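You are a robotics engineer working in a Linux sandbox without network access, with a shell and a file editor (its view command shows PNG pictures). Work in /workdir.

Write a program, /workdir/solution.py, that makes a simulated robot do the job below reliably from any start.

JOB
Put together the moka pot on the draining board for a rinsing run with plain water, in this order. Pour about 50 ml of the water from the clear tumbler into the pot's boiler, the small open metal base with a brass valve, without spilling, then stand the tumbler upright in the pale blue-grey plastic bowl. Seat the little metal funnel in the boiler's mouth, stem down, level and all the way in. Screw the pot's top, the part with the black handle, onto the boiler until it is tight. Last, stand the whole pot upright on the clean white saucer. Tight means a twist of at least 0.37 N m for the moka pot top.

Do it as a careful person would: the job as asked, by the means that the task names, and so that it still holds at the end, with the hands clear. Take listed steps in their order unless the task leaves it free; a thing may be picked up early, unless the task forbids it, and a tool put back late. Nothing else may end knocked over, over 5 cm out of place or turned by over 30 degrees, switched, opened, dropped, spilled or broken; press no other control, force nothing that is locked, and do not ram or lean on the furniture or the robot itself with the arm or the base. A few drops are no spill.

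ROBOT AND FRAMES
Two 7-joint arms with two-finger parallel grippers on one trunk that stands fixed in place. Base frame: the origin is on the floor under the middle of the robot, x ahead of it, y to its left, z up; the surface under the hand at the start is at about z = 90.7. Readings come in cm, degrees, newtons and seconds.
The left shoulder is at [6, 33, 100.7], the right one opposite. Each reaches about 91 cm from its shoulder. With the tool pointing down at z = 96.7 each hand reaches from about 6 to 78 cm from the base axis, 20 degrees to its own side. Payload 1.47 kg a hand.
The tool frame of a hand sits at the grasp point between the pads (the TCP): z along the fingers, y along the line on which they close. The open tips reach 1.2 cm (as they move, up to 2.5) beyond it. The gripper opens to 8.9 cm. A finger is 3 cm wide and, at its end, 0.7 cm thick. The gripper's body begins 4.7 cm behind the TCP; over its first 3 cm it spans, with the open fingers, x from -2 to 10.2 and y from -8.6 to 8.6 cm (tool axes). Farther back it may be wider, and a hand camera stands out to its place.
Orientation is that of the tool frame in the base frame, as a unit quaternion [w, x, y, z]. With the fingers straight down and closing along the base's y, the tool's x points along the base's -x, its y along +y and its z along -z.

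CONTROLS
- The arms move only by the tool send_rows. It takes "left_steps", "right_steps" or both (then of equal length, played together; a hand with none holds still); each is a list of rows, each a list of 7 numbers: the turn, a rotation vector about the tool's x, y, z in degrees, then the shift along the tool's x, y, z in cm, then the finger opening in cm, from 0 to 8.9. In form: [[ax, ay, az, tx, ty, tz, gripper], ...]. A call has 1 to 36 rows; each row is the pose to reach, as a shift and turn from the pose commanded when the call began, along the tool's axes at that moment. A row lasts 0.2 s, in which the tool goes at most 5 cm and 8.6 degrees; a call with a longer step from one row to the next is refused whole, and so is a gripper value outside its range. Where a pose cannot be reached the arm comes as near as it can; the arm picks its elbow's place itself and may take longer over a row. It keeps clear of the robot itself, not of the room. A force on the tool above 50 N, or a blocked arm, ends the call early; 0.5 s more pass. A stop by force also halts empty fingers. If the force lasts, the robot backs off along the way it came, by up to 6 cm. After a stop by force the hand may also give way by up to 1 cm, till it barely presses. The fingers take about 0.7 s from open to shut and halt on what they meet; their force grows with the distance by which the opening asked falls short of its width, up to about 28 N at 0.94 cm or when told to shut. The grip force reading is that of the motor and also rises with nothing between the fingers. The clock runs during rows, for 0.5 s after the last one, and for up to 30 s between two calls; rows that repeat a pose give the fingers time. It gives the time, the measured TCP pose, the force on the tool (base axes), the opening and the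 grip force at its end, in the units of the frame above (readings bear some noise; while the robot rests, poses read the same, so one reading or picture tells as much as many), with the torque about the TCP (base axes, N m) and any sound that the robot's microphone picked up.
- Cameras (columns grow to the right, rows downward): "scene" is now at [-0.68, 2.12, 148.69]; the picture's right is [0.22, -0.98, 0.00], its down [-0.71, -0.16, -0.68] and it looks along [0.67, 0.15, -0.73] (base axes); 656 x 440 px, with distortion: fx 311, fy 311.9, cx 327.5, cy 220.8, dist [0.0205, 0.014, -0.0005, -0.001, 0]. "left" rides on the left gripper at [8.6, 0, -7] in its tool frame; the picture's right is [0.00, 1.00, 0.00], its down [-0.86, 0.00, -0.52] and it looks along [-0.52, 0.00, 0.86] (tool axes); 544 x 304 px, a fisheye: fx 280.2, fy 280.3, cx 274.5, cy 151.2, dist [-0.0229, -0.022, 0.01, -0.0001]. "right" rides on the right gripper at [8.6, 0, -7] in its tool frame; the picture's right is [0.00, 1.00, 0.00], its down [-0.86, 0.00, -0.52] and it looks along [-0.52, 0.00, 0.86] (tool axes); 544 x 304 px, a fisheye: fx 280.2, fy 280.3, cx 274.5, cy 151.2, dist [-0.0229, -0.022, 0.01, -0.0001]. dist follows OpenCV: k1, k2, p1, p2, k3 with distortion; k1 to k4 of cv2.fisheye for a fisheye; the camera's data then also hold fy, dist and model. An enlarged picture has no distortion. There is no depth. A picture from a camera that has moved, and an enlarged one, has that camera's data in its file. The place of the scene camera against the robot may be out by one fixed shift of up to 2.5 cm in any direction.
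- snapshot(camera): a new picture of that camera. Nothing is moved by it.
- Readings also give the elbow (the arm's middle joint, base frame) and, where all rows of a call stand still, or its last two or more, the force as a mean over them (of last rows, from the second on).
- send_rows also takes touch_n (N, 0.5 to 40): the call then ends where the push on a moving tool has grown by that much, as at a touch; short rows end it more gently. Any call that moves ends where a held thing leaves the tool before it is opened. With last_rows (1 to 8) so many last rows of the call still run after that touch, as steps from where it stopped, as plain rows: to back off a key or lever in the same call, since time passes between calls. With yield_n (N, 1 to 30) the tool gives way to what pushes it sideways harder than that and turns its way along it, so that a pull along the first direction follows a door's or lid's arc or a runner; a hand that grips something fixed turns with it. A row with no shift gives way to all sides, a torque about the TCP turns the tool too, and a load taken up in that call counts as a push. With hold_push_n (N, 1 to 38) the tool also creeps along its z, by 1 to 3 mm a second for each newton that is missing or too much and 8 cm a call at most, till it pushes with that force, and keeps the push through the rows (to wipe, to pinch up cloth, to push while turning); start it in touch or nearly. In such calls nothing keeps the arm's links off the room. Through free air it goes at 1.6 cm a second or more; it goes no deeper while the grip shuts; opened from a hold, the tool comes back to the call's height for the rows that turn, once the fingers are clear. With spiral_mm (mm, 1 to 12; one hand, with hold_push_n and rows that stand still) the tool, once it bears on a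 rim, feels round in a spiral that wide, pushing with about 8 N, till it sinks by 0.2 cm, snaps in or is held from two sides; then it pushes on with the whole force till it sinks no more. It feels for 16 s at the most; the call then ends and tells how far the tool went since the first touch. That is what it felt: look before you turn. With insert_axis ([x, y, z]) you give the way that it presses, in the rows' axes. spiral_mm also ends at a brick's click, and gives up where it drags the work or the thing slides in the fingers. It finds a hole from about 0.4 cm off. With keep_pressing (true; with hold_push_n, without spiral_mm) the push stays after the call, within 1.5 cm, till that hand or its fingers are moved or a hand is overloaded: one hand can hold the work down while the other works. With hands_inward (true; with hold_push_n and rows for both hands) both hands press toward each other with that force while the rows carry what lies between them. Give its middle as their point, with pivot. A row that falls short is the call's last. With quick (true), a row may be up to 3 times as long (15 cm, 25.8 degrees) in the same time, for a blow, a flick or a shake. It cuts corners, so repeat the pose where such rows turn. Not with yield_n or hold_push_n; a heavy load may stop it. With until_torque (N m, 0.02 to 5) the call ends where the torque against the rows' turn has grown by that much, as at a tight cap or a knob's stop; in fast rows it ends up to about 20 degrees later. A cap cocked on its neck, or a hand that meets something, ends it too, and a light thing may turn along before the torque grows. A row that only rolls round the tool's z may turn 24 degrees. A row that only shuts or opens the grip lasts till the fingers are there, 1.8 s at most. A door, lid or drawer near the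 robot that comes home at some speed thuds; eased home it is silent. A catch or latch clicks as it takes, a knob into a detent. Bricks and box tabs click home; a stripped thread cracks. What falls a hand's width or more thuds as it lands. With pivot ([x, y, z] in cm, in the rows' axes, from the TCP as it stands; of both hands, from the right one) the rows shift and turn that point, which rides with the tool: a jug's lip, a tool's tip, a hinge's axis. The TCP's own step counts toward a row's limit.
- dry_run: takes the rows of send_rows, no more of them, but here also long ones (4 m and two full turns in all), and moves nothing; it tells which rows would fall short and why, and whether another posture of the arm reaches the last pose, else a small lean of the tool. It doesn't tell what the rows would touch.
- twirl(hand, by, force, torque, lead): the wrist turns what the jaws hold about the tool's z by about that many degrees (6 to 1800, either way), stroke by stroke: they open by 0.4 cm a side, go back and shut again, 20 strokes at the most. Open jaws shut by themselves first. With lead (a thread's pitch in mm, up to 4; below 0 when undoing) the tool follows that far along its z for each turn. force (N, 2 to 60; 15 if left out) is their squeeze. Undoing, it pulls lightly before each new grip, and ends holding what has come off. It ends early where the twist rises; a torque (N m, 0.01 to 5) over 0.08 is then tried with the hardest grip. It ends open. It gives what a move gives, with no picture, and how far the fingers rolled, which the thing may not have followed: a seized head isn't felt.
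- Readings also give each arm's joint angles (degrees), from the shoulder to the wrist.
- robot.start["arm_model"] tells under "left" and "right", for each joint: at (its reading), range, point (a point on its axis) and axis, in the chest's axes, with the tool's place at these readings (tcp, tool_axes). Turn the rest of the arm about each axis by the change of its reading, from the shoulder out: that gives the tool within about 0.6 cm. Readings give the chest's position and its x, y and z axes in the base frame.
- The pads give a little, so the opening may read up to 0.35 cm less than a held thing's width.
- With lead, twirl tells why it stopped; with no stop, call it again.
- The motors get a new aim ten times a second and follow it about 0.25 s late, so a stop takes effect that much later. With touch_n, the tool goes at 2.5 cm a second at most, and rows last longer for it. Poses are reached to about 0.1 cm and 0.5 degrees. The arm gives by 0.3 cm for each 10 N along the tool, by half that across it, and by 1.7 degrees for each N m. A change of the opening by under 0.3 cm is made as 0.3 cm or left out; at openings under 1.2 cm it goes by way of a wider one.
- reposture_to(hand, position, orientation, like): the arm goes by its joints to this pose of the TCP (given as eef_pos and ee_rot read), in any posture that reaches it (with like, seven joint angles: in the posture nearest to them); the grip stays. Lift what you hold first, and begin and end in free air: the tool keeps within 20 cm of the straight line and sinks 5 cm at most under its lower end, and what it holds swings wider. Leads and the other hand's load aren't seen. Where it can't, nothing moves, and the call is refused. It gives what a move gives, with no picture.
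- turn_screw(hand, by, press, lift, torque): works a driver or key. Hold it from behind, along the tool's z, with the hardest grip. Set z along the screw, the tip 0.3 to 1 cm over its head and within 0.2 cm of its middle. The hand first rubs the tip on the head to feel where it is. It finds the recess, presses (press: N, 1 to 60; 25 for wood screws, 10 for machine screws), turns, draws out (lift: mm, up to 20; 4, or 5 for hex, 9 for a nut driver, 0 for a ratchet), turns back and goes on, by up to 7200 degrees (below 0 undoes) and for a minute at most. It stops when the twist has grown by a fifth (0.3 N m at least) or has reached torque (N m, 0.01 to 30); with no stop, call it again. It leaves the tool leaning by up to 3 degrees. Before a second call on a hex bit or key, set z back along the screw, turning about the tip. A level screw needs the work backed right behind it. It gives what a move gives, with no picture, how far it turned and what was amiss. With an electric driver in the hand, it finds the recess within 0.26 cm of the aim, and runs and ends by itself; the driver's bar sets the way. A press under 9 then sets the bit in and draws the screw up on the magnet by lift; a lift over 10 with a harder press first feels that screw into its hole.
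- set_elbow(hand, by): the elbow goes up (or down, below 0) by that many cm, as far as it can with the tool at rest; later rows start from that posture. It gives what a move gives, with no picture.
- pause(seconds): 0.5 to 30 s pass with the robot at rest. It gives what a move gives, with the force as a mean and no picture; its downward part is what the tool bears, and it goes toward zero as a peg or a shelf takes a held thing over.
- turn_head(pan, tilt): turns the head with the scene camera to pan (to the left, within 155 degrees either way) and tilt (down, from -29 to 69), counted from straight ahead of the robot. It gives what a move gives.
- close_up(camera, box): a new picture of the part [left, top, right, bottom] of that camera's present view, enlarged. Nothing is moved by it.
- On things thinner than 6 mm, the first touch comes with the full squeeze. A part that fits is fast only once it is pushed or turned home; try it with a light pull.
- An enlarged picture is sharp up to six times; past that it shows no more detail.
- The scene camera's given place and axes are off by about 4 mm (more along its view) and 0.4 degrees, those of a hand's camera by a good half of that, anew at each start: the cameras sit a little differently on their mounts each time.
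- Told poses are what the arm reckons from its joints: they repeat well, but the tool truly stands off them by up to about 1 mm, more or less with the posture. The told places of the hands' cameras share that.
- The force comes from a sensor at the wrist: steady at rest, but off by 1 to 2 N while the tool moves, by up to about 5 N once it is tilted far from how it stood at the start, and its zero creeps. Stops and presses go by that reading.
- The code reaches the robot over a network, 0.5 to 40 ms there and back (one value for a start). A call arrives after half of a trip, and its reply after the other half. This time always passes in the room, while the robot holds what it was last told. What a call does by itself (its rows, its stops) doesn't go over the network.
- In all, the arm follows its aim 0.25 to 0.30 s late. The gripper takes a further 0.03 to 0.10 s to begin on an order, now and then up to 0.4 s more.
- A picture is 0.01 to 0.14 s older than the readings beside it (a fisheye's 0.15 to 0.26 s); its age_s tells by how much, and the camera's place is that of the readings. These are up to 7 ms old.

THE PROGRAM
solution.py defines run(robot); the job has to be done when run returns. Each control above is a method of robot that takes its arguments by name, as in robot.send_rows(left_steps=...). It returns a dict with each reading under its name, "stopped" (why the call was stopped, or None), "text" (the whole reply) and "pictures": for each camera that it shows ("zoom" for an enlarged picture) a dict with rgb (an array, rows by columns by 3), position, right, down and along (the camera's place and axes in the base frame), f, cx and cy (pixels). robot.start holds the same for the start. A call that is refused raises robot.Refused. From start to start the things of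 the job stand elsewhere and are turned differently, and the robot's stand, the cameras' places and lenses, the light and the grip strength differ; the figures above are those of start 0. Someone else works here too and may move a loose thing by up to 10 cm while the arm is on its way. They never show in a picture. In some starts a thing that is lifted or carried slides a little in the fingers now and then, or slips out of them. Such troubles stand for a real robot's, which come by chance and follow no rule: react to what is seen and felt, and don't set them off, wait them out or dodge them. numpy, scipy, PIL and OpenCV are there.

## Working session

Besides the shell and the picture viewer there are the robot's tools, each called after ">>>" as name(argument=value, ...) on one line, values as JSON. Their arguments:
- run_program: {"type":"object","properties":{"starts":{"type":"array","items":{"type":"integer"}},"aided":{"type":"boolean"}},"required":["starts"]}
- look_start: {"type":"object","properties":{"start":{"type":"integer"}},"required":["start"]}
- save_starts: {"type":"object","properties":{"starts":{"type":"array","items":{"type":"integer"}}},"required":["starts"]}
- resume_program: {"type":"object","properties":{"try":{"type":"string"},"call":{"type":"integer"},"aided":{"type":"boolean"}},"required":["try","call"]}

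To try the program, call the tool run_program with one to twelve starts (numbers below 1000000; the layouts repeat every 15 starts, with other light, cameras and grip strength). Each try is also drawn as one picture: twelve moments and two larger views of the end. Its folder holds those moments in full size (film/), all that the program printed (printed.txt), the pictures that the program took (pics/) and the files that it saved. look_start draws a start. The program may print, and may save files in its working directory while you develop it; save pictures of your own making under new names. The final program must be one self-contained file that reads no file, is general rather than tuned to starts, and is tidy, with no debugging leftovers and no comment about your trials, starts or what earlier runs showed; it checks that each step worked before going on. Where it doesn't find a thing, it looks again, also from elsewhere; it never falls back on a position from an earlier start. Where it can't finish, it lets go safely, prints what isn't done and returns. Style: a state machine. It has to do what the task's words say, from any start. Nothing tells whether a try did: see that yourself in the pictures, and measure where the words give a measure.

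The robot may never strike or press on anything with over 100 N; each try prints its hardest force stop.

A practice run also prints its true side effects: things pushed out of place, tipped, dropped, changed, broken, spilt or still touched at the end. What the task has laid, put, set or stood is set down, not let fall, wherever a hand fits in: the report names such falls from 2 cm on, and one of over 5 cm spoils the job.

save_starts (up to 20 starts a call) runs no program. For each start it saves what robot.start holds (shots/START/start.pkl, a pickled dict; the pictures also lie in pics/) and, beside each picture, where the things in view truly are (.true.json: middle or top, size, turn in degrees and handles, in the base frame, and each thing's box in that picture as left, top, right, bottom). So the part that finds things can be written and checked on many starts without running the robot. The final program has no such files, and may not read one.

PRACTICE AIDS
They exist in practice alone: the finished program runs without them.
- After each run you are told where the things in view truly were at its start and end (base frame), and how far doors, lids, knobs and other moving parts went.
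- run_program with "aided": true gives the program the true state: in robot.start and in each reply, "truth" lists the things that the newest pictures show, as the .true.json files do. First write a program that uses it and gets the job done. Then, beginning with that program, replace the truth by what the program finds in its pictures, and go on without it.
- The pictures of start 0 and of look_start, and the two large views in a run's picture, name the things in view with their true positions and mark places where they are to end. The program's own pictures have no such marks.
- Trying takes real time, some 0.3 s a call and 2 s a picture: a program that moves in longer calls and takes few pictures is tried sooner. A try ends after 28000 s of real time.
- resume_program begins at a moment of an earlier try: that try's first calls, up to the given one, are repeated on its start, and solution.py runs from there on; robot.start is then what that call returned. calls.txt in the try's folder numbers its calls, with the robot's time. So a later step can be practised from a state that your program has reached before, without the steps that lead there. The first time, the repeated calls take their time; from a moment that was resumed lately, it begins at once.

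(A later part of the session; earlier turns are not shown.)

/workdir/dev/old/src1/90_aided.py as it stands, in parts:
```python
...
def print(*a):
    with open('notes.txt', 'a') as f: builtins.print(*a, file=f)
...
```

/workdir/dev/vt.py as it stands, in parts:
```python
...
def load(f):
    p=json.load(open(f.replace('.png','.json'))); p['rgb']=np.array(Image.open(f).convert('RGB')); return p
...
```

```bash
cd /workdir/dev; cat src/50_job.py
```

```text
# ---------------------------------------------------------------- the job

WANTED_ML = 50.0
WATER_LAG = 2.0
TWIST = 0.52
THREAD_TURN = 880.0

# The states at which the job's steps begin, and begin again after a trouble.
STEPS = {'calibrate': 'finding the things', 'clear_way': 'pouring 50 ml of water into the boiler',
         'stow_tumbler': 'standing the tumbler in the bowl', 'take_funnel': 'seating the funnel',
         'take_top': 'screwing the top on', 'tighten': 'tightening the top', 'serve': 'standing the pot on the saucer'}
TRIES = 8

# The places (x, y to the hand's side, z) and pitches from which the board is looked over, in turn.
LOOKOUTS = [(37.0, 17.0, 130.0, 46.0), (44.0, 24.0, 126.0, 36.0), (36.0, 14.0, 122.0, 52.0)]


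class Job(Hands):
    """The state machine: each state does one thing, checks it and returns the next state."""

    def __init__(self, robot):
        super().__init__(robot)
        self.step, self.troubles, self.looks = 'calibrate', [], 0
        self.full, self.level_pitch, self.pours = None, None, 0
        self.turned = 0.0

    def run(self, state='look_round'):
        while state:
            note('==', state, self.link.readings['time_s'], 'call', STATE['n']); _keep(self, state)  #D
            if state in STEPS and state != self.step:
                self.step, self.troubles, self.looks = state, [], 0
            try:
                state = getattr(self, state)()
            except (Trouble, ValueError) as trouble:
                note('TROUBLE', trouble)  #D
                self.eyes.debug(None, 'trouble')  #D
                self.troubles.append(trouble)
                state = 'recover' if len(self.troubles) < TRIES else 'give_up'

    # ---- troubles

    def back_off(self, arm):
        """Gets a hand clear of whatever it was at; tells whether it has lost what it held."""
        lost = arm.has_lost_load()
        if lost:
            thing, arm.load = arm.load.carried(arm.pose), None
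            self.things[thing.name] = Thing(thing.name, on_board(thing.foot), thing.handle)
        if arm.load:
            pose = arm.pose.raised_to(min(arm.pose.at[2] + 5.0, 108.0))
            arm.move(pose, replace(arm.load.standing(pose.at, pose.psi), at=pose.at), stride=1.5, eased=True)
        elif arm.pose.at[2] < 112.0:
            arm.grip(min(arm.reading('opening') + 2.0, WIDE))
            self.draw_back(arm)
        return lost

    def recover(self):
        """Tries the step again: at once after a first small trouble, else after a new look at everything."""
        lost = any([self.back_off(arm) for arm in self.arms]) or isinstance(self.troubles[-1], Lost)
        if self.step != 'calibrate' and len(self.troubles) == 1 and not lost:
            return self.step
        for arm in sorted(self.arms, key=lambda arm: arm.load is not None):
            self.park(arm)
        return 'look_round'

    def give_up(self):
        """Stands down what is held, gets the hands clear and tells what is left to do."""
        for arm in self.arms:
            with suppress(Trouble):
                self.back_off(arm)
                self.park(arm)
            if arm.load:
                with suppress(Trouble):
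                    arm.feel(arm.pose.shifted(-30.0 * UP), 0.3, 3.0)
                    self.let_go(arm, arm.load.carried(arm.pose).foot)
                    self.draw_back(arm)
        left = list(STEPS.values())[list(STEPS).index(self.step):]
        print(f'Stopped because {self.troubles[-1]}. Not done: {"; ".join(left)}.')

    # ---- finding things

    def look_round(self):
        x, y, z, pitch = LOOKOUTS[self.looks % len(LOOKOUTS)]
        self.looks += 1
        views = []
        for arm in self.arms:
            self.travel(arm, Pose(np.array([x, arm.sign * y, z]), 0.0, pitch))
            views.append(self.eyes.overview(arm))
        if self.step == 'calibrate':
            names = ['bowl', 'saucer', 'tumbler', 'top', 'boiler', 'funnel']
        else:
            names = [thing.name for thing in self.besides() if not thing.seated]
        found = self.eyes.survey(views, names, self.things)
        self.things.update(found)
        for name in (name for name in RESTS if name in names and name not in found):
            self.find_fallen(name, [view[2] for view in views])
        missing = [name for name in names if name not in self.things]
        if missing:
            raise Trouble(f'the {" and the ".join(missing)} could not be found')
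        return self.step

    def find_fallen(self, name, pictures):
        """Looks for a thing on its side, and takes a close look at what seems to be it."""
        seen = self.eyes.fallen(pictures, name, self.things.get(name), 11.0 + 5.0 * self.looks, self.besides(name))
        if seen:
            arm = self.left if seen.foot[1] > 0 else self.right
            self.claim(arm)
            self.travel(arm, self.viewpoint(seen, arm.outward(seen.foot)))
            seen = self.eyes.measure(arm, seen, self.besides(name))
        if seen:
            self.things[name] = seen

    def calibrate(self):
        mark = self.things['boiler' if self.things['funnel'].lies else 'funnel']
        for arm in (self.right, self.left):
            self.claim(arm)
            sightings = []
            for turn in (-90, 90):
                self.travel(arm, self.viewpoint(mark, arm.outward(mark.foot) + turn))
                sightings.append(self.eyes.sight(arm, mark, self.besides(mark.name)))
                if sightings[-1] is None:
                    raise Lost(f'the {mark.name} is not where it was')
            self.eyes.calibrate(arm, sightings)
        return 'clear_way'

    # ---- the water

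    def pourable(self, boiler):
        """Whether the boiler is workable there, with room beside it for the tumbler to be tipped."""
        load = Load.of(Thing('tumbler', boiler.foot), self.side_pose(boiler.foot, 0.0), FROM_SIDE.width)
        return self.workable(boiler) and self.pouring_heading(load, boiler, 44.0, 80.0, 0.8) is not None

    def make_room(self, name, fits):
        if not fits(self.things[name]):
            self.shift(name, (43.0, 5.0), fits)

    def clear_way(self):
        if self.left.load:
            self.set_aside(self.left)
        self.make_room('boiler', self.pourable)
        self.study(self.left, 'boiler')
        if not self.pourable(self.things['boiler']):
            raise Trouble('there is no room to work on the boiler')
        return 'take_tumbler'

    def take_tumbler(self):
        arm = self.left
        arm.grip(WIDE)
        self.study(arm, 'tumbler')
        if self.grasp_from_side(self.things['tumbler']) is None:
            self.shift('tumbler', (45.0, 25.0), lambda moved: self.grasp_from_side(moved, 1.5))
            self.study(arm, 'tumbler')
        grasp = self.grasp_from_side(self.things['tumbler'])
        if grasp is None:
            raise Trouble('there is no room to take the tumbler from the side')
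        self.travel(arm, self.backed_off(grasp).shifted(6.0 * UP))
        arm.move(self.backed_off(grasp), stride=2.5)
        self.close_on(arm, 'tumbler', grasp, FROM_SIDE)
        self.lift(arm)
        self.level_pitch = SIDE_PITCH - WATER_LAG
        return 'pour'

    @staticmethod
    def pouring(load, boiler, psi, tilt):
        """The pose that tilts the held tumbler with its lip just over the middle of the boiler's mouth."""
        radius, height = SIZE['tumbler']
        over = 0.6 + 2.5 / math.tan(math.radians(max(tilt, 15) + 3))
        where = boiler.foot + (SIZE['boiler'][1] + over) * UP + 0.2 * heading(psi)
        upright = load.standing(where, psi).axes
        lip = load.foot + height * load.axis + radius * heading(psi) @ upright
        return Pose.of(where, spin(tilt * heading(psi + 90)) @ upright, psi).placing(lip, where)

    def pouring_heading(self, load, boiler, first, last, least=0.4):
        options, balls = [], hand_balls(load.width) + load.balls()
        for turn in SIDE_TURNS[1::2]:
            psi = self.left.outward(boiler.foot) + turn
            poses = [self.pouring(load, boiler, psi, tilt) for tilt in np.linspace(first, last, 4)]
            poses.append(self.pouring(load, boiler, psi, 0).raised_to(poses[0].at[2] + 6.0))
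            merit = self.merit(self.left, poses, balls, 'boiler', 'tumbler', least=least)
            if merit is not None:
                options.append((merit - abs(turn + 45) / 60, psi))
        return best(options)

    def last_tilt(self):
        """The tilt that should leave the right amount, erring toward too little, which can be topped up.

        level_pitch is the hand's pitch at which the tumbler is upright, judged by what the last pour left in it.
        """
        upright = math.degrees(math.asin(self.left.load.axis[0]))
        lag = min(upright - self.level_pitch, WATER_LAG + 3.0 * self.pours)
        return min(tilt_keeping(self.full - WANTED_ML) + lag, 88.0)

    def pour(self):
        """Tips the tumbler once, as far as should leave the right amount, while the right hand watches the boiler."""
        def tilted(tilt):
            return self.pouring(arm.load, boiler, psi, tilt)

        arm, boiler = self.left, self.things['boiler']
        water = self.eyes.water(arm)
        self.full = self.full or water
        if self.full - water > WANTED_ML - 5.0:
            return 'stow_tumbler'
        if self.pours == 5:
            raise Trouble('the water does not run')
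        if arm.slide() > 0.6:
            raise Trouble('the tumbler has slid in the fingers')
        first = tilt_keeping(water) - 9.0
        psi = self.pouring_heading(arm.load, boiler, first, self.last_tilt())
        if psi is None:
            raise Trouble('there is no room to pour')
        self.travel(self.right, Pose(boiler.foot + 27.0 * heading(-100) + 25.0 * UP, -100.0, -12.0))
        ready = tilted(first).shifted(2.0 * UP)
        upright = tilted(0).raised_to(ready.at[2] + 4.0)
        self.travel(arm, upright)
        arm.move(ready, stride=1.5, eased=True)
        self.eyes.check_load(arm)
        arm.move(tilted(first), stride=1.0)
        self.eyes.debug(arm, 'ready')  #D
        last = self.last_tilt()
        tilts = [*np.linspace(first, last, 21)[1:], *[last] * 10, *np.linspace(last, first, 7)[1:]]
        poses = [tilted(tilt) for tilt in tilts]
        if not arm.can_follow(poses):
            raise Trouble('the left arm cannot tip the tumbler far enough')
        self.confirm(self.right, 'boiler')
        self.pours += 1
        stopped = arm.follow(poses)
        self.eyes.debug(arm, 'poured')  #D
        arm.move(ready, upright, stride=1.5, eased=True)
        water = self.eyes.water(arm)
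        if not stopped:
            self.level_pitch = poses[20].pitch + tilt_keeping(water)
        note('POUR', psi, 'full %.1f first %.1f last %.1f poured %.1f level %.1f up %.1f' % (self.full, first, last, self.full - water, self.level_pitch, math.degrees(math.asin(arm.load.axis[0]))), stopped)  #D
        return 'pour'

    def stow_tumbler(self):
        """Changes to a grip from above, which fits into the bowl, and stands the tumbler in it."""
        def view(bowl):
            pose = self.placement(arm, arm.load, bowl.foot + TUMBLER_SEAT * UP, 'bowl')
            return pose and pose.shifted(9.5 * UP)

        arm = self.left
        if arm.load and arm.load.aslant:
            self.set_aside(arm)
        if arm.load is None:
            self.study(arm, 'bowl')
            self.take_for(arm, 'tumbler', 'bowl', (15.0, 25.0, 35.0, 0.0))
        psi = self.study(arm, 'bowl', view).psi
        self.stand(arm, self.things['bowl'].foot + TUMBLER_SEAT * UP, psi)
        self.study(arm, 'tumbler')
        bowl = self.eyes.measure(arm, self.things['bowl'], [])
        if bowl is None or apart(bowl.foot, self.things['tumbler'].foot) > 2.5:
            raise Trouble('the tumbler does not stand in the bowl')
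        return 'take_funnel'

    # ---- the funnel

    def take_funnel(self):
        if self.sits_in('funnel', 'boiler'):
            return 'press_funnel'
        self.make_room('boiler', self.workable)
        self.stand_up('funnel')
        if not self.holder('funnel'):
            self.take(self.handy('funnel'), 'funnel')
        return 'seat_funnel'

    def seat_funnel(self):
        def view(boiler):
            pose = self.placement(arm, arm.load, boiler.foot + FUNNEL_SEAT * UP, 'boiler')
            return pose and pose.shifted(7.5 * UP - 3.5 * heading(pose.psi))

        arm = self.holder('funnel')
        psi = self.study(arm, 'boiler', view).psi
        foot = self.things['boiler'].foot + FUNNEL_SEAT * UP
        arm.move(arm.load.standing(foot + 6.0 * UP, psi), stride=1.5)
        seat = self.hover(arm, foot, psi, 3.0)
        arm.move(seat.shifted(2.4 * UP))
        arm.feel(seat.shifted(0.6 * UP), 0.06, 1.2)
        for radius in (0.2, 0.3, 0.45):
            note('  poke', arm.pose.at - seat.at, arm.reading('opening'))  #D
            if arm.pose.at[2] - seat.at[2] > 1.1:
                arm.wiggle(1.2, radius)
        note('funnel down', arm.pose.at - seat.at)  #D
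        if arm.pose.at[2] - seat.at[2] > 1.3:
            raise Trouble("the funnel does not go into the boiler's mouth")
        self.let_go(arm, foot)
        self.draw_back(arm)
        return 'press_funnel'

    def press_funnel(self):
        """Presses the funnel's rim with both fingertips, which also feel whether it lies flush on the boiler."""
        def view(thing):
            grasp = self.grasp_from_above(arm, thing)
            return grasp and self.viewpoint(thing, grasp.psi)

        arm = min(self.arms, key=lambda arm: apart(arm.pose.at, self.things['boiler'].foot))
        self.things['funnel'] = Thing('funnel', self.things['boiler'].foot)
        self.things['base'] = Thing('base', self.things['boiler'].foot)
        try:
            above = self.study(arm, 'base', view)
        finally:
            base = self.things.pop('base')
        arm.grip(3.4)
        flange = Pose(base.foot + 8.15 * UP, above.psi)
        arm.move(flange.shifted(3.5 * UP), stride=2.0)
        proud = arm.feel(flange.shifted(-0.6 * UP), 0.1, 4.0) - 0.6
        note('flange', proud)  #D
        if proud > 0.2:
            arm.wiggle(3.0, 0.25)
            proud = arm.pose.at[2] - flange.at[2]
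            note('flange', proud)  #D
        arm.move(flange.shifted(3.5 * UP), stride=2.0)
        arm.grip(FROM_ABOVE['base'].before)
        arm.move(above, stride=2.0)
        seen = self.eyes.sight(arm, base, self.besides('boiler', 'funnel'))
        if abs(proud) > 0.25 or seen is None or seen.quality < 0.6:
            raise Trouble('the funnel does not lie flush in the boiler')
        self.things['base'] = base
        del self.things['funnel'], self.things['boiler']
        return 'take_top'

    # ---- the top

    def take_top(self):
        arm = self.right
        if self.sits_in('top', 'base'):
            self.study(arm, 'top')
            self.things['base'] = Thing('base', on_board(self.things['top'].foot))
            return 'run_thread'
        self.make_room('base', self.workable)
        self.stand_up('top')
        if arm.load is None:
            if not self.grasp_from_above(arm, self.things['top']):
                self.shift('top', (52.0, -8.0), lambda moved: self.grasp_from_above(arm, moved))
            self.take(arm, 'top')
        return 'set_top'

    def top_height(self):
        """How far the held top is over its place on the boiler."""
        arm = self.right
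        return arm.load.carried(arm.pose).foot[2] - self.things['base'].foot[2] - TOP_SEAT

    def stroke(self):
        """Presses the top down and turns it as far as the wrist goes; only turns with its collar on the neck count."""
        arm = self.right
        turn = (arm.pose.psi - arm.outward(arm.pose.at) + arm.ROLL) / 3
        for _ in range(3):
            low = self.top_height() < 0.8
            stopped = arm.screw(turn, hold_push_n=12.0, until_torque=0.35, keep_pressing=True)
            note('stroke', turn, stopped, self.top_height(), arm.reading('torque')[2], arm.reading('contact_force'))  #D
            self.turned += turn * low
        self.eyes.debug(arm, 'stroke')  #D
        if self.top_height() > 0.8:
            raise Trouble('the top sits cocked on the boiler')

    def leave_top(self):
        """Lets the top stand on the boiler, which may have been dragged a little."""
        arm = self.right
        foot = on_board(arm.load.carried(arm.pose).foot)
        self.things['base'] = Thing('base', foot)
        self.let_go(arm, foot + TOP_SEAT * UP)

    def set_top(self):
        def view(base):
            psi = arm.outward(base.foot) + arm.ROLL
            return arm.load.standing(base.foot + (TOP_SEAT + 5.5) * UP - 4.5 * heading(psi), psi)

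        arm = self.right
        psi = self.study(arm, 'base', view).psi
        seat = self.hover(arm, self.things['base'].foot + TOP_SEAT * UP, psi, 3.0)
        if not arm.feel(seat.shifted(-0.4 * UP), 0.12, 3.0):
            raise Trouble('the top did not meet the boiler')
        note('top short', self.top_height())  #D
        self.turned = 0.0
        self.stroke()
        self.leave_top()
        return 'run_thread'

    def run_thread(self):
        """Turns the top on by one more stroke; after the last one, lifts it to feel that the boiler comes along."""
        arm, top = self.right, self.things['top']
        at = top.foot + FROM_ABOVE['top'].height * UP
        limit = arm.outward(at) + arm.ROLL + 3.0
        psi = limit - min((limit - top.handle - turn) % 360 for turn in (180, 0, 144, 216, 36, -36))
        arm.move(Pose(at + 4.5 * UP, arm.pose.psi), stride=2.0)
        arm.roll_to(psi)
        empty = arm.borne()
        self.close_on(arm, 'top', Pose(at, psi), FROM_ABOVE['top'])
        self.stroke()
        if self.turned < THREAD_TURN:
            self.leave_top()
            return 'run_thread'
        top = arm.load.carried(arm.pose)
        self.lift(arm, 3.0)
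        note('pot weight', arm.borne() - empty)  #D
        if arm.borne() - empty < 2.0:
            raise Trouble('the thread did not catch')
        arm.load = arm.as_taken = replace(arm.load, name='pot', foot=arm.load.foot - TOP_SEAT * arm.load.axis)
        self.things['pot'] = Thing('pot', on_board(top.foot), top.handle)
        del self.things['top'], self.things['base']
        return 'tighten'

    def tighten(self):
        """Holds the pot up by its top and twists it against the left hand, which takes the boiler from the side."""
        arm, helper = self.right, self.left
        if arm.load is None:
            self.take(arm, 'pot')
        self.claim(arm)
        foot, side = on_board([46.0, -3.0]) + 18.0 * UP, -72.0
        hold = Pose(foot + 1.3 * UP - 0.8 * heading(side), side, 90.0)
        before = hold.shifted(-11.0 * heading(side))
        helper.grip(WIDE)
        psi = next(turn for turn in np.arange(-arm.ROLL + 110, arm.ROLL, 5) + arm.outward(foot)
                   if 45 <= (side + 180 - turn - arm.load.handle) % 360 <= 200)
        self.travel(arm, arm.load.standing(foot, psi))
        self.travel(helper, before)
        self.hover(arm, foot, psi, 0.0)
        self.eyes.debug(helper, 'pot side')  #D
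        if helper.feel(hold, 0.5, 4.0) > 0.3:
            raise Trouble('the left hand touched something on its way to the boiler')
        slack = arm.reading('torque')[2] - helper.reading('torque')[2]
        width, twist = helper.grip(0.0), 0.0
        if abs(width - 6.85) > 0.5:
            raise Trouble(f'the left fingers met {width:.1f} cm, not the boiler')
        log = []  #D
        while twist < TWIST and psi - arm.pose.psi < 100:
            if arm.screw(float(np.clip((TWIST - twist) / 0.055, 3.0, 8.0))):
                raise Trouble('the wrist was stopped')
            twist = (arm.reading('torque')[2] - helper.reading('torque')[2] - slack) / 2
            log.append('%d:%.2f' % (psi - arm.pose.psi, twist))  #D
        note('TWIST', width, *log)  #D
        helper.grip(WIDE)
        helper.move(before, stride=2.5)
        self.park(helper)
        if twist < TWIST:
            raise Trouble('the top is still loose')
        return 'serve'

    def serve(self):
        def view(saucer):
            """A pose beside the saucer, from which the camera sees it past the pot."""
            options = []
            for psi in np.arange(-150, 151, 15) + arm.outward(saucer.foot):
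                pose = arm.load.standing(saucer.foot + POT_SEAT * UP, psi)
                for turn in (-90, 90):
                    beside = pose.shifted(3.5 * UP + 12.0 * heading(psi + turn))
                    merit = self.merit(arm, [pose, beside], arm.balls(WIDE), 'saucer')
                    if merit is not None:
                        options.append((merit - abs(psi - arm.pose.psi) / 200 - apart(beside.at, (45, 0)) / 10, beside))
            return best(options)

        arm = self.right
        if arm.load and view(self.things['saucer']) is None:
            self.set_aside(arm)
        if arm.load is None:
            self.take_for(arm, 'pot', 'saucer', (0.0, 12.0, 24.0))
        psi = self.study(arm, 'saucer', view).psi
        foot = self.things['saucer'].foot + POT_SEAT * UP
        self.travel(arm, arm.load.standing(foot + 3.0 * UP, psi))
        self.stand(arm, foot, psi, on='saucer')
        self.study(arm, 'pot', lambda pot: self.viewpoint(pot, psi).shifted(3.0 * UP + 2.5 * heading(psi)))
        self.confirm(arm, 'saucer')
        if apart(self.things['saucer'].foot, self.things['pot'].foot) > 1.5:
            raise Trouble('the pot does not stand in the middle of the saucer')
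        self.park(arm)
        return None
```

```bash
cd /workdir/dev; cat src/35_eyes.py src/30_water.py src/90_aided.py src/95_run.py; cat rs.sh sm.sh nt.sh ed.py mk.sh final.sh; cat src/x4.py src/xr.py
```

```text
# ---------------------------------------------------------------- finding things

@dataclass
class Sighting:
    """A fit of a thing's outline, how good it is, the axes of the tool and the camera's ray to the outline."""
    thing: Thing
    quality: float
    tool_axes: np.ndarray
    ray: np.ndarray

    def at_height(self, z):
        foot = self.thing.foot
        return replace(self.thing, foot=foot + self.ray * (z - foot[2]) / self.ray[2])


class Eyes:
    """Finds and measures things with the hands' cameras."""
    FIELD = np.array([31.0, -42.0]), np.array([83.0, 47.0])
    LEAST = {'bowl': 0.5, 'saucer': 0.42, 'tumbler': 0.38, 'pot': 0.66, 'top': 0.66,
             'base': 0.55, 'boiler': 0.62, 'funnel': 0.66}

    # How far each held thing is likely to move in the fingers: ahead, sideways, down (cm) and about them (degrees).
    PLAY = {'tumbler': (0.5, 0.1, 0.5, 2.0, 5.0, 0.01), 'top': (0.15, 0.1, 0.4, 5.0, 2.0, 1.0),
            'funnel': (0.2, 0.1, 0.3, 4.0, 3.0, 0.01)}
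    PLAY.update(pot=PLAY['top'], boiler=PLAY['funnel'], base=PLAY['funnel'])

    def __init__(self, link):
        self.link = link
        self.errors = {'left': np.zeros(3), 'right': np.zeros(3)}

    def develop(self, arm, data):
        """The picture with the camera's place put right and the hand's own fingers blanked."""
        pose, half = arm.pose, arm.reading('opening') / 2
        picture = Picture(data, pose.axes @ self.errors[arm.side])
        tip = 2.7 - 1.3 * (2 * half / WIDE) ** 3
        for side in (-1, 1):
            corners = [(x, side * (half + y), z) for x in (-1.65, 1.65)
                       for y, z in ((-0.2, tip), (1.0, tip), (-0.2, -4.0), (3.5, -4.0), (1.9, -1.0))]
            picture.hide(pose.at + np.array(corners) @ pose.axes.T)
        return picture

    def look(self, arm):
        self.link('pause', seconds=0.5)
        return self.develop(arm, self.link('snapshot', camera=arm.side)['pictures'][arm.side])

    def enlarge(self, arm, middle, half):
        half = float(np.clip(half, 45, 150))
        u, v = np.clip(middle, half, [543 - half, 303 - half]).tolist()
        reply = self.link('close_up', camera=arm.side, box=[u - half, v - half, u + half, v + half])
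        return self.develop(arm, reply['pictures']['zoom'])

    def overview(self, arm):
        """Pictures of all that the camera sees: enlarged, and plain with what lies behind the fingers filled in."""
        arm.grip(0.0)
        behind = self.look(arm)
        arm.grip(WIDE)
        whole = self.look(arm)
        whole.rgb = np.where(np.isnan(whole.rgb), behind.rgb, whole.rgb)
        return [self.enlarge(arm, (u, 110), 110) for u in (172, 372)] + [whole]

    @staticmethod
    def rule_out(scores, low, cell, name, others):
        """Clears the places of a likeness map at which the thing would stand in another."""
        places = np.asarray(low) + cell * np.indices(scores.shape).transpose(1, 2, 0)
        for other in others:
            scores[np.linalg.norm(places - other.foot[:2], axis=-1) < SIZE[name][0] + SIZE[other.name][0] - 2.0] = 0
        return places

    def survey(self, views, names, known):
        """Those of the named things that show in the overviews; one seen before counts more near its last place."""
        (low, high), cell, found = self.FIELD, 0.14, {}
        for name in (name for name in self.LEAST if name in names):
            maps = [likeness(view, SIGNS[name], low, high, on_board([0, 0])[2], cell) for view in views]
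            leeway = cv2.getStructuringElement(cv2.MORPH_ELLIPSE, (9, 9))
            scores = cv2.blur(np.mean([cv2.dilate(scores, leeway) for scores in maps], axis=0), (3, 3))
            places = self.rule_out(scores, low, cell, name, found.values())
            if name in known:
                scores -= 0.15 * (np.linalg.norm(places - known[name].foot[:2], axis=-1) > 12.0)
            score, place = peak(scores, low, cell)
            note('survey', name, score, place)  #D
            if score > self.LEAST[name]:
                foot = on_board(place)
                found[name] = Thing(name, foot, handle_heading([view[2] for view in views], foot, name))
        return found

    def fallen(self, pictures, name, known, within, others):
        """How a thing lies on its side near its known place, if it has one; None if it isn't seen so."""
        pictures = copy.deepcopy(pictures)
        for x, y, radius, z in (column for other in others for column in other.columns()):
            ring = on_board([x, y]) + Ring('edge', 0.72 * radius, 0.0).points(16)[0]
            for picture in pictures:
                picture.hide(np.vstack([ring, ring * [1, 1, 0] + z * UP]))
        low, high = self.FIELD
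        if known:
            middle = (known.foot + 4.0 * known.axis)[:2]
            low, high = np.clip([middle - within, middle + within], low, high)
        score, thing = find_lying(pictures, name, low, high)
        note('lying', name, score, thing.foot, bearing(thing.axis), thing.handle)  #D
        return thing if score > (0.25 if len(pictures) > 1 else 0.5) else None

    def spot(self, picture, known, others, within):
        """Where a thing shows best near its known place, or None."""
        cell, low = 0.12, known.foot[:2] - within
        scores = np.max([likeness([picture], SIGNS[known.name], low, low + 2 * within, known.foot[2] + off, cell)
                         for off in (-0.25, 0.0, 0.25)], axis=0)
        nearby = [other for other in others if apart(other.foot, known.foot) > 2.5]
        places = self.rule_out(scores, low, cell, known.name, nearby)
        scores -= 0.1 * (np.linalg.norm(places - known.foot[:2], axis=-1) > 1.5)
        score, place = peak(scores, low, cell)
        note('spot', known.name, score, place - known.foot[:2])  #D
        return known.foot + on_board(place) - on_board(known.foot) if score > self.LEAST[known.name] else None

    def still_there(self, arm, known, others):
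        picture, spread = self.look(arm), [0.15, 0.15, 0.1, 0.01, 0.01, 0.01]
        quality = trace(picture, OUTLINE[known.name], known.foot, known.axes, spread, 0.25)[2]
        note('outline', known.name, quality)  #D
        if quality > (0.38 if known.name == 'saucer' else 0.55):
            return True
        foot = self.spot(picture, known, others, 11.0)
        return foot is not None and apart(foot, known.foot) < 1.0

    def sight(self, arm, known, others):
        """Fits a thing's outline in an enlarged picture; None if it isn't seen."""
        picture, name = self.look(arm), known.name
        foot = self.spot(picture, known, others, 11.0)
        if foot is None:
            return None
        ring = OUTLINE[name][0]
        outline = picture.pixels(foot + replace(ring, radius=ring.radius + 1.0).points(24)[0])
        zoom = self.enlarge(arm, (outline.min(0) + outline.max(0)) / 2, np.ptp(outline, axis=0).max() / 2)
        handle = handle_heading([picture], foot, name)
        spread = [0.3, 0.3, 0.3, 0.01, 0.01, 0.01 if handle is None else 5.0]
        leeway = 0.015 if self.errors[arm.side].any() else 0.075
        fitted, axes, quality = narrow_down(zoom, OUTLINE[name], foot, spin((handle or 0.0) * UP), spread, leeway)
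        note('fit', name, quality, fitted - foot)  #D
        if quality < 0.25 or abs(fitted[2] - foot[2]) > 1.5:
            return None
        ray = fitted + ring.height * UP - zoom.eye
        return Sighting(Thing(name, fitted, None if handle is None else bearing(axes[:, 0])), quality,
                        arm.pose.axes, ray / np.linalg.norm(ray))

    def measure(self, arm, known, others):
        """Where a thing is exactly; None if it isn't seen."""
        if known.lies:
            return self.fallen([self.look(arm)], known.name, known, 10.0, others)
        sighting = self.sight(arm, known, others)
        if sighting is None:
            return None
        return sighting.at_height(known.foot[2] + on_board(sighting.thing.foot)[2] - on_board(known.foot)[2])

    def calibrate(self, arm, sightings):
        """Works out how far a camera sits off its told place, from sightings of one thing from opposite sides."""
        def misses(unknown):
            offs = [seen.thing.foot + seen.tool_axes @ unknown[:3] - on_board(unknown[3:]) for seen in sightings]
            return np.concatenate([off - 0.85 * (off @ seen.ray) * seen.ray for off, seen in zip(offs, sightings)])

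        error = self.errors[arm.side] + least_squares(misses, [0, 0, 0, *sightings[0].thing.foot[:2]]).x[:3]
        note('calibrated', arm.side, error)  #D
        if np.linalg.norm(error[:2]) > 0.9:
            raise Trouble(f'the {sightings[0].thing.name} is seen at two places')
        self.errors[arm.side] = error

    def check_load(self, arm):
        """Measures how the load sits in the fingers now; returns the picture with the thing's foot and axis in it."""
        picture, pose, load = self.look(arm), arm.pose, arm.load
        rings = (OUTLINE if load.aslant and load.name != 'tumbler' else HELD)[load.name]
        play, frame = np.array(self.PLAY[load.name]), pose.axes @ FLIP
        inside = picture.in_frame(pose.at, frame)
        believed = FLIP @ load.foot, spin(swing(UP, FLIP @ load.axis)) @ spin((load.handle or 0.0) * UP)
        guesses = believed, search(inside, rings, *believed, play)
        fits = [trace(inside, rings, *guess, play / 2, 0.1) for guess in guesses]
        foot, axes, quality = fits[int(fits[1][2] > fits[0][2] + 0.03)]
        note('held', load.name, 'q', [fits[0][2], fits[1][2]], 'low', foot + rings[-1].height * axes[:, 2] - believed[0] - rings[-1].height * believed[1][:, 2], 'turn', swing(believed[1][:, 2], axes[:, 2]))  #D
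        if quality < (0.25 if load.name == 'tumbler' else 0.35):
            return picture, load.carried(pose).foot, pose.axes @ load.axis
        axis = FLIP @ axes[:, 2] if np.linalg.norm(swing(FLIP @ axes[:, 2], load.axis)) > 2.0 else load.axis
        height = rings[-1].height
        arm.load = replace(load, axis=axis, foot=FLIP @ (foot + height * axes[:, 2]) - height * axis)
        return picture, pose.at + frame @ foot, frame @ axes[:, 2]

    def water(self, arm):
        """The water in the upright tumbler in the hand, in ml."""
        for _ in range(2):
            self.link('pause', seconds=1.0)
            level = water_level(*self.check_load(arm))
            if level is not None:
                return volume_at(level)
        raise Trouble('no water can be seen in the tumbler')


# ---------------------------------------------------------------- water

FLOOR = 1.2


def bore(height):
    """The tumbler's inner radius at a height above its foot."""
    return 3.27 + 0.05 * height


def volume_at(level):
    heights = np.linspace(FLOOR, level, 20)
    return float(np.mean(math.pi * bore(heights) ** 2) * (level - FLOOR))


def kept_at(tilt):
    """The volume that the tumbler holds below its lip at a tilt."""
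    top = SIZE['tumbler'][1]
    heights = np.linspace(FLOOR, top, 200)
    radii = bore(heights)
    chord = np.clip((bore(top) - (top - heights) / math.tan(math.radians(tilt))) / radii, -1, 1)
    return float(np.mean(radii ** 2 * (np.arccos(chord) - chord * np.sqrt(1 - chord ** 2))) * (top - FLOOR))


def tilt_keeping(volume):
    return brentq(lambda tilt: kept_at(tilt) - np.clip(volume, 2, 280), 5, 89)


def water_level(picture, foot, axis):
    """How high the water stands in the upright tumbler, by its edge as seen through the mouth; None if unseen."""
    rim = foot + SIZE['tumbler'][1] * axis
    heights = np.arange(FLOOR, 8.6, 0.03)
    angles = np.linspace(0, 2 * math.pi, 90, endpoint=False)
    wall = (foot + heights[:, None, None] * axis
            + bore(heights)[:, None, None] * np.column_stack([np.cos(angles), np.sin(angles), 0 * angles]))
    ways = wall - picture.eye
    in_mouth = picture.eye + ways * ((rim[2] - picture.eye[2]) / ways[..., 2:])
    rgb = np.log(picture.colours(wall))
    rgb[np.linalg.norm(in_mouth - rim, axis=-1) > 3.5] = math.nan
    teal = rgb[..., 1] + 0.5 * rgb[..., 2] - 1.75 * rgb[..., 0]
    drops = teal[:-8] - teal[8:]
    scores = [np.median(row[row == row]) if (row == row).sum() > 15 else 0.0 for row in drops]
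    note('level', max(scores), heights[4 + np.argmax(scores)])  #D
    if max(scores) < 0.03:
        return None
    level = heights[4 + np.argmax(scores)]
    for _ in range(2):
        ring = Ring('rise', bore(level), level)
        found = trace(picture, [ring], foot + level * (axis - UP), np.eye(3), [0.2, 0.2, 0.3, 0.01, 0.01, 0.01], 0.1)[0]
        level += 0.85 * (found[2] - foot[2])
    return level


import json, builtins
def note(*a):
    f_ = lambda x: ('%.2f' % x) if isinstance(x, (float, np.floating)) else '[' + ' '.join('%.2f' % v for v in np.ravel(x)) + ']' if isinstance(x, (np.ndarray, list, tuple)) and not isinstance(x, str) else str(x)
    with open('notes.txt', 'a') as f: builtins.print(*map(f_, a), file=f)
_call = Link.__call__
LOG, STATE = [], {'tag': '', 'truth': None, 'n': 0}
def _logged(self, control, **k):
    r = _call(self, control, **k); STATE['n'] += 1
    sound = [l for l in r['text'].split('\n') if 'sound' in l or 'hear' in l]
    if sound or (r.get('stopped') and 'by as much as was asked' not in r['stopped']): note('   !', r.get('time_s'), control, (r.get('stopped') or '')[:150], *sound)
    with open('calls.jsonl', 'a') as f: f.write(json.dumps(dict(c=control, n=STATE['n'], o={a: b for a, b in k.items() if 'steps' not in a}, **{a: b for a, b in r.items() if a not in ('pictures', 'truth', 'arm_model', 'text')})) + '\n')
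    if control in ('snapshot', 'close_up'):
        side = k['camera']; R = self.readings; arm = {a.side: a for a in STATE['job'].arms}.get(side)
        if control == 'snapshot': STATE['truth'] = r.get('truth')
        LOG.append(dict(tag=STATE['tag'], kind=control, n=STATE['n'], side=side, at=R.get(side + '_eef_pos'), rot=R.get(side + '_ee_rot'), opening=R.get(side + '_opening'), time=R['time_s'],
                        truth=r.get('truth') if control == 'snapshot' else None, known=STATE.get('known'), err=arm and STATE['job'].eyes.errors[side].tolist(),
                        load=arm and arm.load and [arm.load.name, arm.load.foot.tolist(), arm.load.axis.tolist(), arm.load.handle]))
        json.dump(LOG, open('log.json', 'w'))
    return r
Link.__call__ = _logged
TRUE = {'tumbler': 'tumbler', 'bowl': 'small plastic bowl', 'boiler': 'moka pot boiler', 'funnel': 'moka pot funnel',
        'top': 'moka pot top', 'saucer': 'saucer'}
def true_thing(truth, name):
    if name in ('base', 'pot'):
        t = true_thing(truth, {'base': 'boiler', 'pot': 'top'}[name])
        return t and Thing(name, t.foot - TOP_SEAT * UP * (name == 'pot'), t.handle)
    T = {t['name']: t for t in truth or []}
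    if name == 'bowl' and 'suds bowl' in T: return Thing(name, np.array(T['suds bowl']['top']) - .3 * UP)
    if name == 'top' and TRUE[name] not in T and 'moka pot lid' in T: return Thing(name, np.array(T['moka pot lid']['centre']) - 7.7 * UP, -90.)
    if TRUE[name] not in T: return None
    t = T[TRUE[name]]; c = np.array(t['centre'], float)
    c[2] = (c[2] + sum(t['foot_top_z']) / 2) / 2 - {'top': 3.47}.get(name, SIZE[name][1] / 2)
    if name == 'top':
        c -= 1.3 * heading(t['yaw'])
        if 'moka pot lid' in T: c[:2] = (c[:2] + T['moka pot lid']['centre'][:2]) / 2
        return Thing(name, c, t['yaw'])
    return Thing(name, c)
def _wrap_eyes():
    E = dict(vars(Eyes))
    def tagged(name, tag):
        def f(s, arm, *a):
            STATE['tag'] = tag + (' ' + a[0].name if a else ''); STATE['known'] = a and a[0].foot.tolist()
            r = E[name](s, arm, *a)
            if a:
                t = true_thing(STATE['truth'], a[0].name)
                if t and not a[0].lies and apart(t.foot, a[0].foot) > 1.5: note('   MOVED', t.name, a[0].foot, t.foot, 'hand', arm.side, arm.reading('eef_pos'), 't', s.link.readings['time_s'])
                if name == 'measure': note('MEASURE', a[0].name, arm.side, r and t and r.foot - t.foot, r and t and r.handle and wrap(r.handle - t.handle), 'FAILED' if r is None else '')
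                if name == 'still_there' and not r: note('NOT THERE', a[0].name, t and t.foot - a[0].foot)
            return r
        setattr(Eyes, name, f)
    tagged('overview', 'survey'); tagged('still_there', 'confirm'); tagged('measure', 'measure'); tagged('sight', 'sight'); tagged('check_load', 'held')
    def debug(s, arm, tag):
        STATE['tag'] = tag
        if arm is None:
            for c in ('left', 'right', 'scene'): s.link('snapshot', camera=c)
            return
        truth = s.link('snapshot', camera=arm.side).get('truth')
        if not arm.load or not truth: return
        n = {'pot': 'top', 'base': 'boiler'}.get(arm.load.name, arm.load.name); t = true_thing(truth, n)
        tt = [x for x in truth if x['name'] == TRUE[n]]
        if not tt: note('   held not listed', n); return
        pose = arm.pose; h = {'top': 3.47}.get(n, SIZE[n][1] / 2)
        c = pose.axes.T @ (t.foot + h * UP - pose.at); e = arm.load.foot + arm.load.axis * (h + 4.55 * (arm.load.name == 'pot'))
        note('HAND', tag, n, c - e, 'tilt', tt[0]['tilt'], 'expected', round(math.degrees(math.acos(min(1, (pose.axes @ arm.load.axis)[2])))), 'w', arm.reading('opening'), 't', s.link.readings['time_s'], 'call', STATE['n'])
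    Eyes.debug = debug
_wrap_eyes()
import pickle, base64
STATES = {}
def _keep(job, state):
    d = {k: v for k, v in vars(job).items() if k not in ('link', 'left', 'right', 'arms', 'eyes')}
    plain = lambda x: (type(x).__name__, vars(x)) if isinstance(x, (Thing, Load)) else x
    d['things'] = {k: plain(v) for k, v in d['things'].items()}; d['troubles'] = [str(t) for t in d['troubles']]
    STATES[STATE['n']] = pickle.dumps((state, d, job.eyes.errors, [(a.asked, plain(a.load), plain(a.as_taken)) for a in job.arms]))
    pickle.dump(STATES, open('states.pkl', 'wb'))
def resumed(robot, blob=None):
    robot.start.update(robot.pause(seconds=.5))
    robot.start.setdefault('arm_model', {'left': {'point': [[6, 33, 0]]}, 'right': {'point': [[6, -33, 0]]}})
    job = STATE['job'] = Job(robot)
    if blob is None: return job, None
    state, d, job.eyes.errors, arms = pickle.loads(base64.b64decode(blob))
    made = lambda x: x and globals()[x[0]](**x[1])
    d['things'] = {k: made(v) for k, v in d['things'].items()}
    vars(job).update(d)
    for a, (asked, load, taken) in zip(job.arms, arms): a.asked, a.load, a.as_taken = asked, made(load), made(taken)
    return job, state


def run(robot):
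    STATE['job'] = job = Job(robot)  #D
    return job.run()  #D
    Job(robot).run()
#!/bin/bash
# rs.sh run call [runfile]: builds a solution that resumes at the state kept at that call
cd /workdir/dev; python3 - <<P
import pickle,base64
S=pickle.load(open('/workdir/runs/$1/states.pkl','rb'))
body=open('src/$3').read() if '$3' else 'def run(robot):\n    job, state = resumed(robot, BLOB)\n    job.run(state)\n'
open('src/xr.py','w').write('\nBLOB=%r\n'%base64.b64encode(S[$2])+body)
P
bash mk.sh xr.py
#!/bin/bash
for r in /workdir/runs/$1_*; do echo "--- ${r##*start} pokes $(grep -c '  poke' $r/notes.txt) $(grep -h '^funnel down\|^flange\|^lower' $r/notes.txt | cut -c1-32 | tr '\n' ' ') $(grep -h TWIST $r/notes.txt | awk '{print $NF}')"; grep -h "TROUBLE\|POUR\|SHIFT\|MOVED\|   !" $r/notes.txt | sed 's/the commanded pose.*//; s/send_rows stopped//' | cut -c1-130 | uniq | head -${2:-8}; done
#!/bin/bash
# compact notes: nt.sh run
grep -v "^survey\|^level" $1/notes.txt | awk '/^spot/{s=$0; next} /^fit/{f=$0; next} /^outline/{o=$0; next} /^MEASURE/{split(s,a," "); split(f,b," "); print $0, "s",a[3],"q",b[3],"dz",b[6]; f=""; next} /^NOT THERE/{print $0, s, o; next} {print}' | sed 's/ None / /; s/expected/exp/' | cut -c1-${2:-170}
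def sub(f,a,b,n=1):
    s=open('/workdir/dev/src/'+f).read(); assert s.count(a)==n,(f,a,s.count(a)); open('/workdir/dev/src/'+f,'w').write(s.replace(a,b))
def between(f,a,b,new):
    s=open('/workdir/dev/src/'+f).read(); assert s.count(a)==1,(f,a,s.count(a)); i=s.index(a); j=s.index(b,i); open('/workdir/dev/src/'+f,'w').write(s[:i]+new+s[j:])
#!/bin/bash
cd /workdir/dev/src; cat 10_motion.py 20_vision.py 30_water.py 35_eyes.py 40_hands.py 50_job.py 90_aided.py ${1:-95_run.py} > /workdir/solution.py; cd /workdir; python3 -c "import solution"; python3 -m pyflakes solution.py 2>/dev/null | head
#!/bin/bash
cd /workdir/dev/src; cat 00_head.py 10_motion.py 20_vision.py 30_water.py 35_eyes.py 40_hands.py 50_job.py 95_run.py | grep -v '#D$' > /workdir/solution.py
cd /workdir; python3 -c "import solution"; python3 -m pyflakes solution.py 2>/dev/null | head; awk 'length>120{print FILENAME": "FNR": "length}' solution.py; grep -n "note(\|debug\|STATE" solution.py; wc -l solution.py
def run(robot):
    job, state = resumed(robot, BLOB)
    Job.take_top = lambda s: None
    try: job.run(state)
    except Exception as e:
        import traceback; print(traceback.format_exc()[-600:])

BLOB=b'gASVswUAAAAAAAAojApsb29rX3JvdW5klH2UKIwGdGhpbmdzlH2UKIwEYm93bJSMBVRoaW5nlH2UKIwEbmFtZZRoBIwEZm9vdJSMFm51bXB5Ll9jb3JlLm11bHRpYXJyYXmUjAxfcmVjb25zdHJ1Y3SUk5SMBW51bXB5lIwHbmRhcnJheZSTlEsAhZRDAWKUh5RSlChLAUsDhZRoDIwFZHR5cGWUk5SMAmY4lImIh5RSlChLA4wBPJROTk5K/////0r/////SwB0lGKJQxitJKJ7cR1TQGz2L1p6xjtA87m1syGXVkCUdJRijAZoYW5kbGWUTowEYXhpc5RoC2gOSwCFlGgQh5RSlChLAUsDhZRoGIlDGAAAAAAAAAAAAAAAAAAAAAAAAAAAAADwP5R0lGJ1hpSMBnNhdWNlcpRoBX2UKGgHaCZoCGgLaA5LAIWUaBCHlFKUKEsBSwOFlGgYiUMYuB6F61EYUUBmZmZmZmY2wKwcWmQ7r1ZAlHSUYmgdTmgeaAtoDksAhZRoEIeUUpQoSwFLA4WUaBiJQxgAAAAAAAAAAAAAAAAAAAAAAAAAAAAA8D+UdJRidYaUjAd0dW1ibGVylGgFfZQoaAdoNWgIaAtoDksAhZRoEIeUUpQoSwFLA4WUaBiJQxgNbvQLSkVTQMUpKu3WpjtAC7upFmSqVkCUdJRiaB1OaB5oC2gOSwCFlGgQh5RSlChLAUsDhZRoGIlDGAAAAAAAAAAAAAAAAAAAAAAAAAAAAADwP5R0lGJ1hpSMA3RvcJRoBX2UKGgHaERoCGgLaA5LAIWUaBCHlFKUKEsBSwOFlGgYiUMYKVyPwvWIUEAAAAAAAAAAPRSuR+F6pFZAlHSUYmgdR8BYAAAAAAAAaB5oC2gOSwCFlGgQh5RSlChLAUsDhZRoGIlDGAAAAAAAAAAAAAAAAAAAAAAAAAAAAADwP5R0lGJ1hpSMBmJvaWxlcpRoBX2UKGgHaFNoCGgLaA5LAIWUaBCHlFKUKEsBSwOFlGgYiUMYWkWhPK6QR0BWJZjFHekEwPBjEza4pVZAlHSUYmgdTmgeaAtoDksAhZRoEIeUUpQoSwFLA4WUaBiJQxgAAAAAAAAAAAAAAAAAAAAAAAAAAAAA8D+UdJRidYaUjAZmdW5uZWyUaAV9lChoB2hiaAhoC2gOSwCFlGgQh5RSlChLAUsDhZRoGIlD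GKzjH4U4q0hAjuhV/HMgI0DVgLll459WQJR0lGJoHU5oHmgLaA5LAIWUaBCHlFKUKEsBSwOFlGgYiUMYAAAAAAAAAAAAAAAAAAAAAAAAAAAAAPA/lHSUYnWGlHWMBHN0ZXCUjAt0YWtlX2Z1bm5lbJSMCHRyb3VibGVzlF2UKIwZdGhlIGZ1bm5lbCBoYXMgYmVlbiBtb3ZlZJSMHnRoZSBmdW5uZWwgaXMgbm90IHdoZXJlIGl0IHdhc5RljAVsb29rc5RLAIwEZnVsbJRHQFZkk/TsAUOMA2xhZ5RHQAGw327D9ICMBXBvdXJzlEsBjAZ0dXJuZWSURwAAAAAAAAAAdX2UKIwEbGVmdJRoC2gOSwCFlGgQh5RSlChLAUsDhZRoGIlDGN2p5q+eidS/PFinjDqBrz8WfHvT33aoP5R0lGKMBXJpZ2h0lGgLaA5LAIWUaBCHlFKUKEsBSwOFlGgYiUMYV9DuelZ3uL86Hme5hhG9PzOI5Hu98NI/lHSUYnVdlChHQCHMzMzMzM1OjARMb2FklH2UKGgHaDVoCGgLaA5LAIWUaBCHlFKUKEsBSwOFlGgYiUMY1uS9TAMmC8AAAAAAAAAAgOzT6NWxUxxAlHSUYmgeaAtoDksAhZRoEIeUUpQoSwFLA4WUaBiJQxgC4Dww6E3bP7qOtP3fqns/6iZTW9rw7L+UdJRijAV3aWR0aJRHQB+ZmZmZmZpoHU51hpSHlEdAIczMzMzMzU5Oh5RldJQu'
def run(robot):
    job, state = resumed(robot, BLOB)
    Job.take_top = lambda s: None
    try: job.run(state)
    except Exception as e:
        import traceback; print(traceback.format_exc()[-600:])
```

```bash
cd /workdir/runs/040_start89; cat notes.txt | cut -c1-170 | head -70; python3 - <<'P'
import json
for l in open('calls.jsonl'):
    d=json.loads(l)
    if 44<=d['n']<=70 and 'left_eef_pos' in d:
        print(d['n'],d['c'],d['o'],d['left_eef_pos'],d['left_ee_rot'],d['left_joint angles'],d['left_elbow'],d.get('stopped'))
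P
sed -n 50,62p calls.txt | cut -c1-300
```

```text
== look_round 0.00 call 0
survey bowl 0.93 [75.52 26.60]
survey saucer 0.83 [52.00 -30.10]
survey tumbler 0.97 [45.28 26.18]
survey top 0.77 [60.82 -7.00]
survey boiler 0.85 [50.18 -14.84]
survey funnel 0.98 [52.70 10.22]
== calibrate 26.30 call 21
spot funnel 0.98 [0.40 0.16]
fit funnel 0.96 [-0.04 0.00 0.19]
spot funnel 0.99 [0.28 0.40]
fit funnel 0.99 [-0.00 0.08 0.22]
calibrated right [-0.15 -0.08 0.20]
spot funnel 0.99 [0.28 0.52]
fit funnel 0.98 [-0.08 -0.07 0.02]
spot funnel 0.98 [0.40 0.40]
fit funnel 0.96 [0.02 -0.18 0.03]
calibrated left [0.05 -0.15 0.02]
== clear_way 70.70 call 50
SHIFT boiler left 0.00 [50.18 -14.84 90.68] [45.02 0.30 90.57]
TROUBLE the left arm fell short
== recover 74.90 call 55
TROUBLE the left arm fell short
== recover 77.10 call 60
TROUBLE the left arm fell short
== recover 79.10 call 65
TROUBLE the left arm fell short
== recover 81.10 call 70
TROUBLE the left arm fell short
== recover 83.20 call 75
TROUBLE the left arm fell short
== recover 85.20 call 80
TROUBLE the left arm fell short
== recover 87.20 call 85
TROUBLE the left arm fell short
== give_up 89.20 call 90
45 send_rows {} [51.29, 7.17, 103.22] [0.002, 0.847, 0.532, -0.001] [155.1, -15.8, -117.6, 95.8, -14.2, 77.0, 104.1] [17.31, 33.1, 128.18] None
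46 send_rows {} [51.09, 6.98, 103.11] [0.002, 0.847, 0.531, -0.002] [155.0, -15.7, -117.4, 96.2, -14.0, 76.7, 104.3] [17.22, 33.1, 128.32] None
47 send_rows {} [51.2, 7.11, 103.13] [-0.002, 0.849, 0.528, 0.0] [155.4, -16.1, -117.5, 95.7, -14.7, 77.3, 104.1] [17.51, 33.1, 128.2] None
48 pause {'seconds': 0.5} [51.19, 7.11, 103.12] [-0.002, 0.849, 0.528, 0.0] [155.5, -16.1, -117.5, 95.7, -14.7, 77.3, 104.1] [17.51, 33.1, 128.2] None
51 send_rows {} [51.19, 7.11, 103.12] [-0.002, 0.849, 0.528, 0.0] [155.5, -16.1, -117.5, 95.7, -14.7, 77.3, 104.1] [17.51, 33.1, 128.2] None
52 send_rows {} [48.39, -6.72, 104.86] [0.0, 0.996, 0.093, -0.001] [175.6, -52.7, -89.6, 72.0, -54.1, 101.1, 82.1] [29.58, 29.51, 118.48] None
56 send_rows {} [48.51, -6.62, 104.79] [-0.001, 0.996, 0.094, -0.001] [175.6, -52.6, -89.8, 72.0, -54.0, 101.1, 82.1] [29.58, 29.51, 118.48] None
57 send_rows {} [48.5, -6.54, 105.18] [-0.001, 0.996, 0.094, -0.001] [175.8, -52.3, -89.8, 71.4, -53.8, 101.5, 81.9] [29.51, 29.49, 118.61] None
61 send_rows {} [48.5, -6.55, 105.18] [-0.001, 0.996, 0.094, -0.001] [175.8, -52.3, -89.8, 71.4, -53.8, 101.5, 81.8] [29.51, 29.49, 118.61] None
62 send_rows {} [48.54, -6.45, 105.57] [0.004, 0.996, 0.094, 0.004] [175.0, -52.0, -89.3, 72.0, -53.8, 101.0, 81.8] [29.39, 29.8, 118.82] None
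66 send_rows {} [48.55, -6.46, 105.52] [0.004, 0.996, 0.094, 0.004] [175.0, -52.0, -89.3, 72.0, -53.9, 101.0, 81.9] [29.39, 29.8, 118.82] None
67 send_rows {} [48.57, -6.33, 105.91] [0.004, 0.996, 0.094, 0.004] [175.1, -51.7, -89.2, 71.5, -53.7, 101.4, 81.6] [29.3, 29.71, 118.89] None
50 70.9 s close_up
51 72.5 s send_rows
52 74.9 s send_rows
53 74.9 s snapshot
54 74.9 s snapshot
55 75.0 s snapshot
56 76.3 s send_rows
57 77.1 s send_rows
58 77.1 s snapshot
59 77.2 s snapshot
60 77.2 s snapshot
61 78.3 s send_rows
62 79.1 s send_rows
```

```bash
cd /workdir; python3 - <<'P'
import json,pickle,glob
import numpy as np
f=glob.glob('shots/*/start.pkl')[0]
s=pickle.load(open(f,'rb'))
for side in ('left','right'):
    m=s['arm_model'][side]
    for k,v in m.items(): print(side,k,np.round(v,2).tolist())
for l in open('runs/040_start89/calls.jsonl'):
    d=json.loads(l)
    if d['n']<=53 and 'left_eef_pos' in d and d['c']!='pause':
        print(d['n'],d['c'],d['o'],d['left_eef_pos'],d['left_joint angles'],d['left_elbow'])
P
```

```text
left at [49.6, -21.22, -6.4, 83.9, -2.63, 117.25, -137.57]
left range [[-175.0, 175.0], [-116.0, 118.0], [-175.0, 175.0], [-3.0, 181.0], [-175.0, 175.0], [-95.0, 178.0], [-175.0, 175.0]]
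left point [[6.0, 33.0, 0.0], [6.0, 33.0, 0.0], [-0.87, 41.08, 27.31], [2.72, 37.75, 29.2], [22.84, 19.83, 51.73], [22.84, 19.83, 51.73], [28.44, 14.72, 42.02]]
left axis [[0.0, 0.0, -1.0], [0.76, 0.65, 0.0], [0.23, -0.28, -0.93], [0.69, 0.72, -0.04], [-0.66, 0.6, -0.46], [0.67, 0.74, 0.0], [0.0, -0.0, 1.0]]Traceback (most recent call last):
  File "<stdin>", line 7, in <module>
    return _wrapfunc(a, 'round', decimals=decimals, out=out)
    return _wrapit(obj, method, *args, **kwds)
    result = getattr(arr, method)(*args, **kwds)
numpy._core._exceptions._UFuncOutputCastingError: Cannot cast ufunc 'multiply' output from dtype('float64') to dtype('bool') with casting rule 'same_kind'
```

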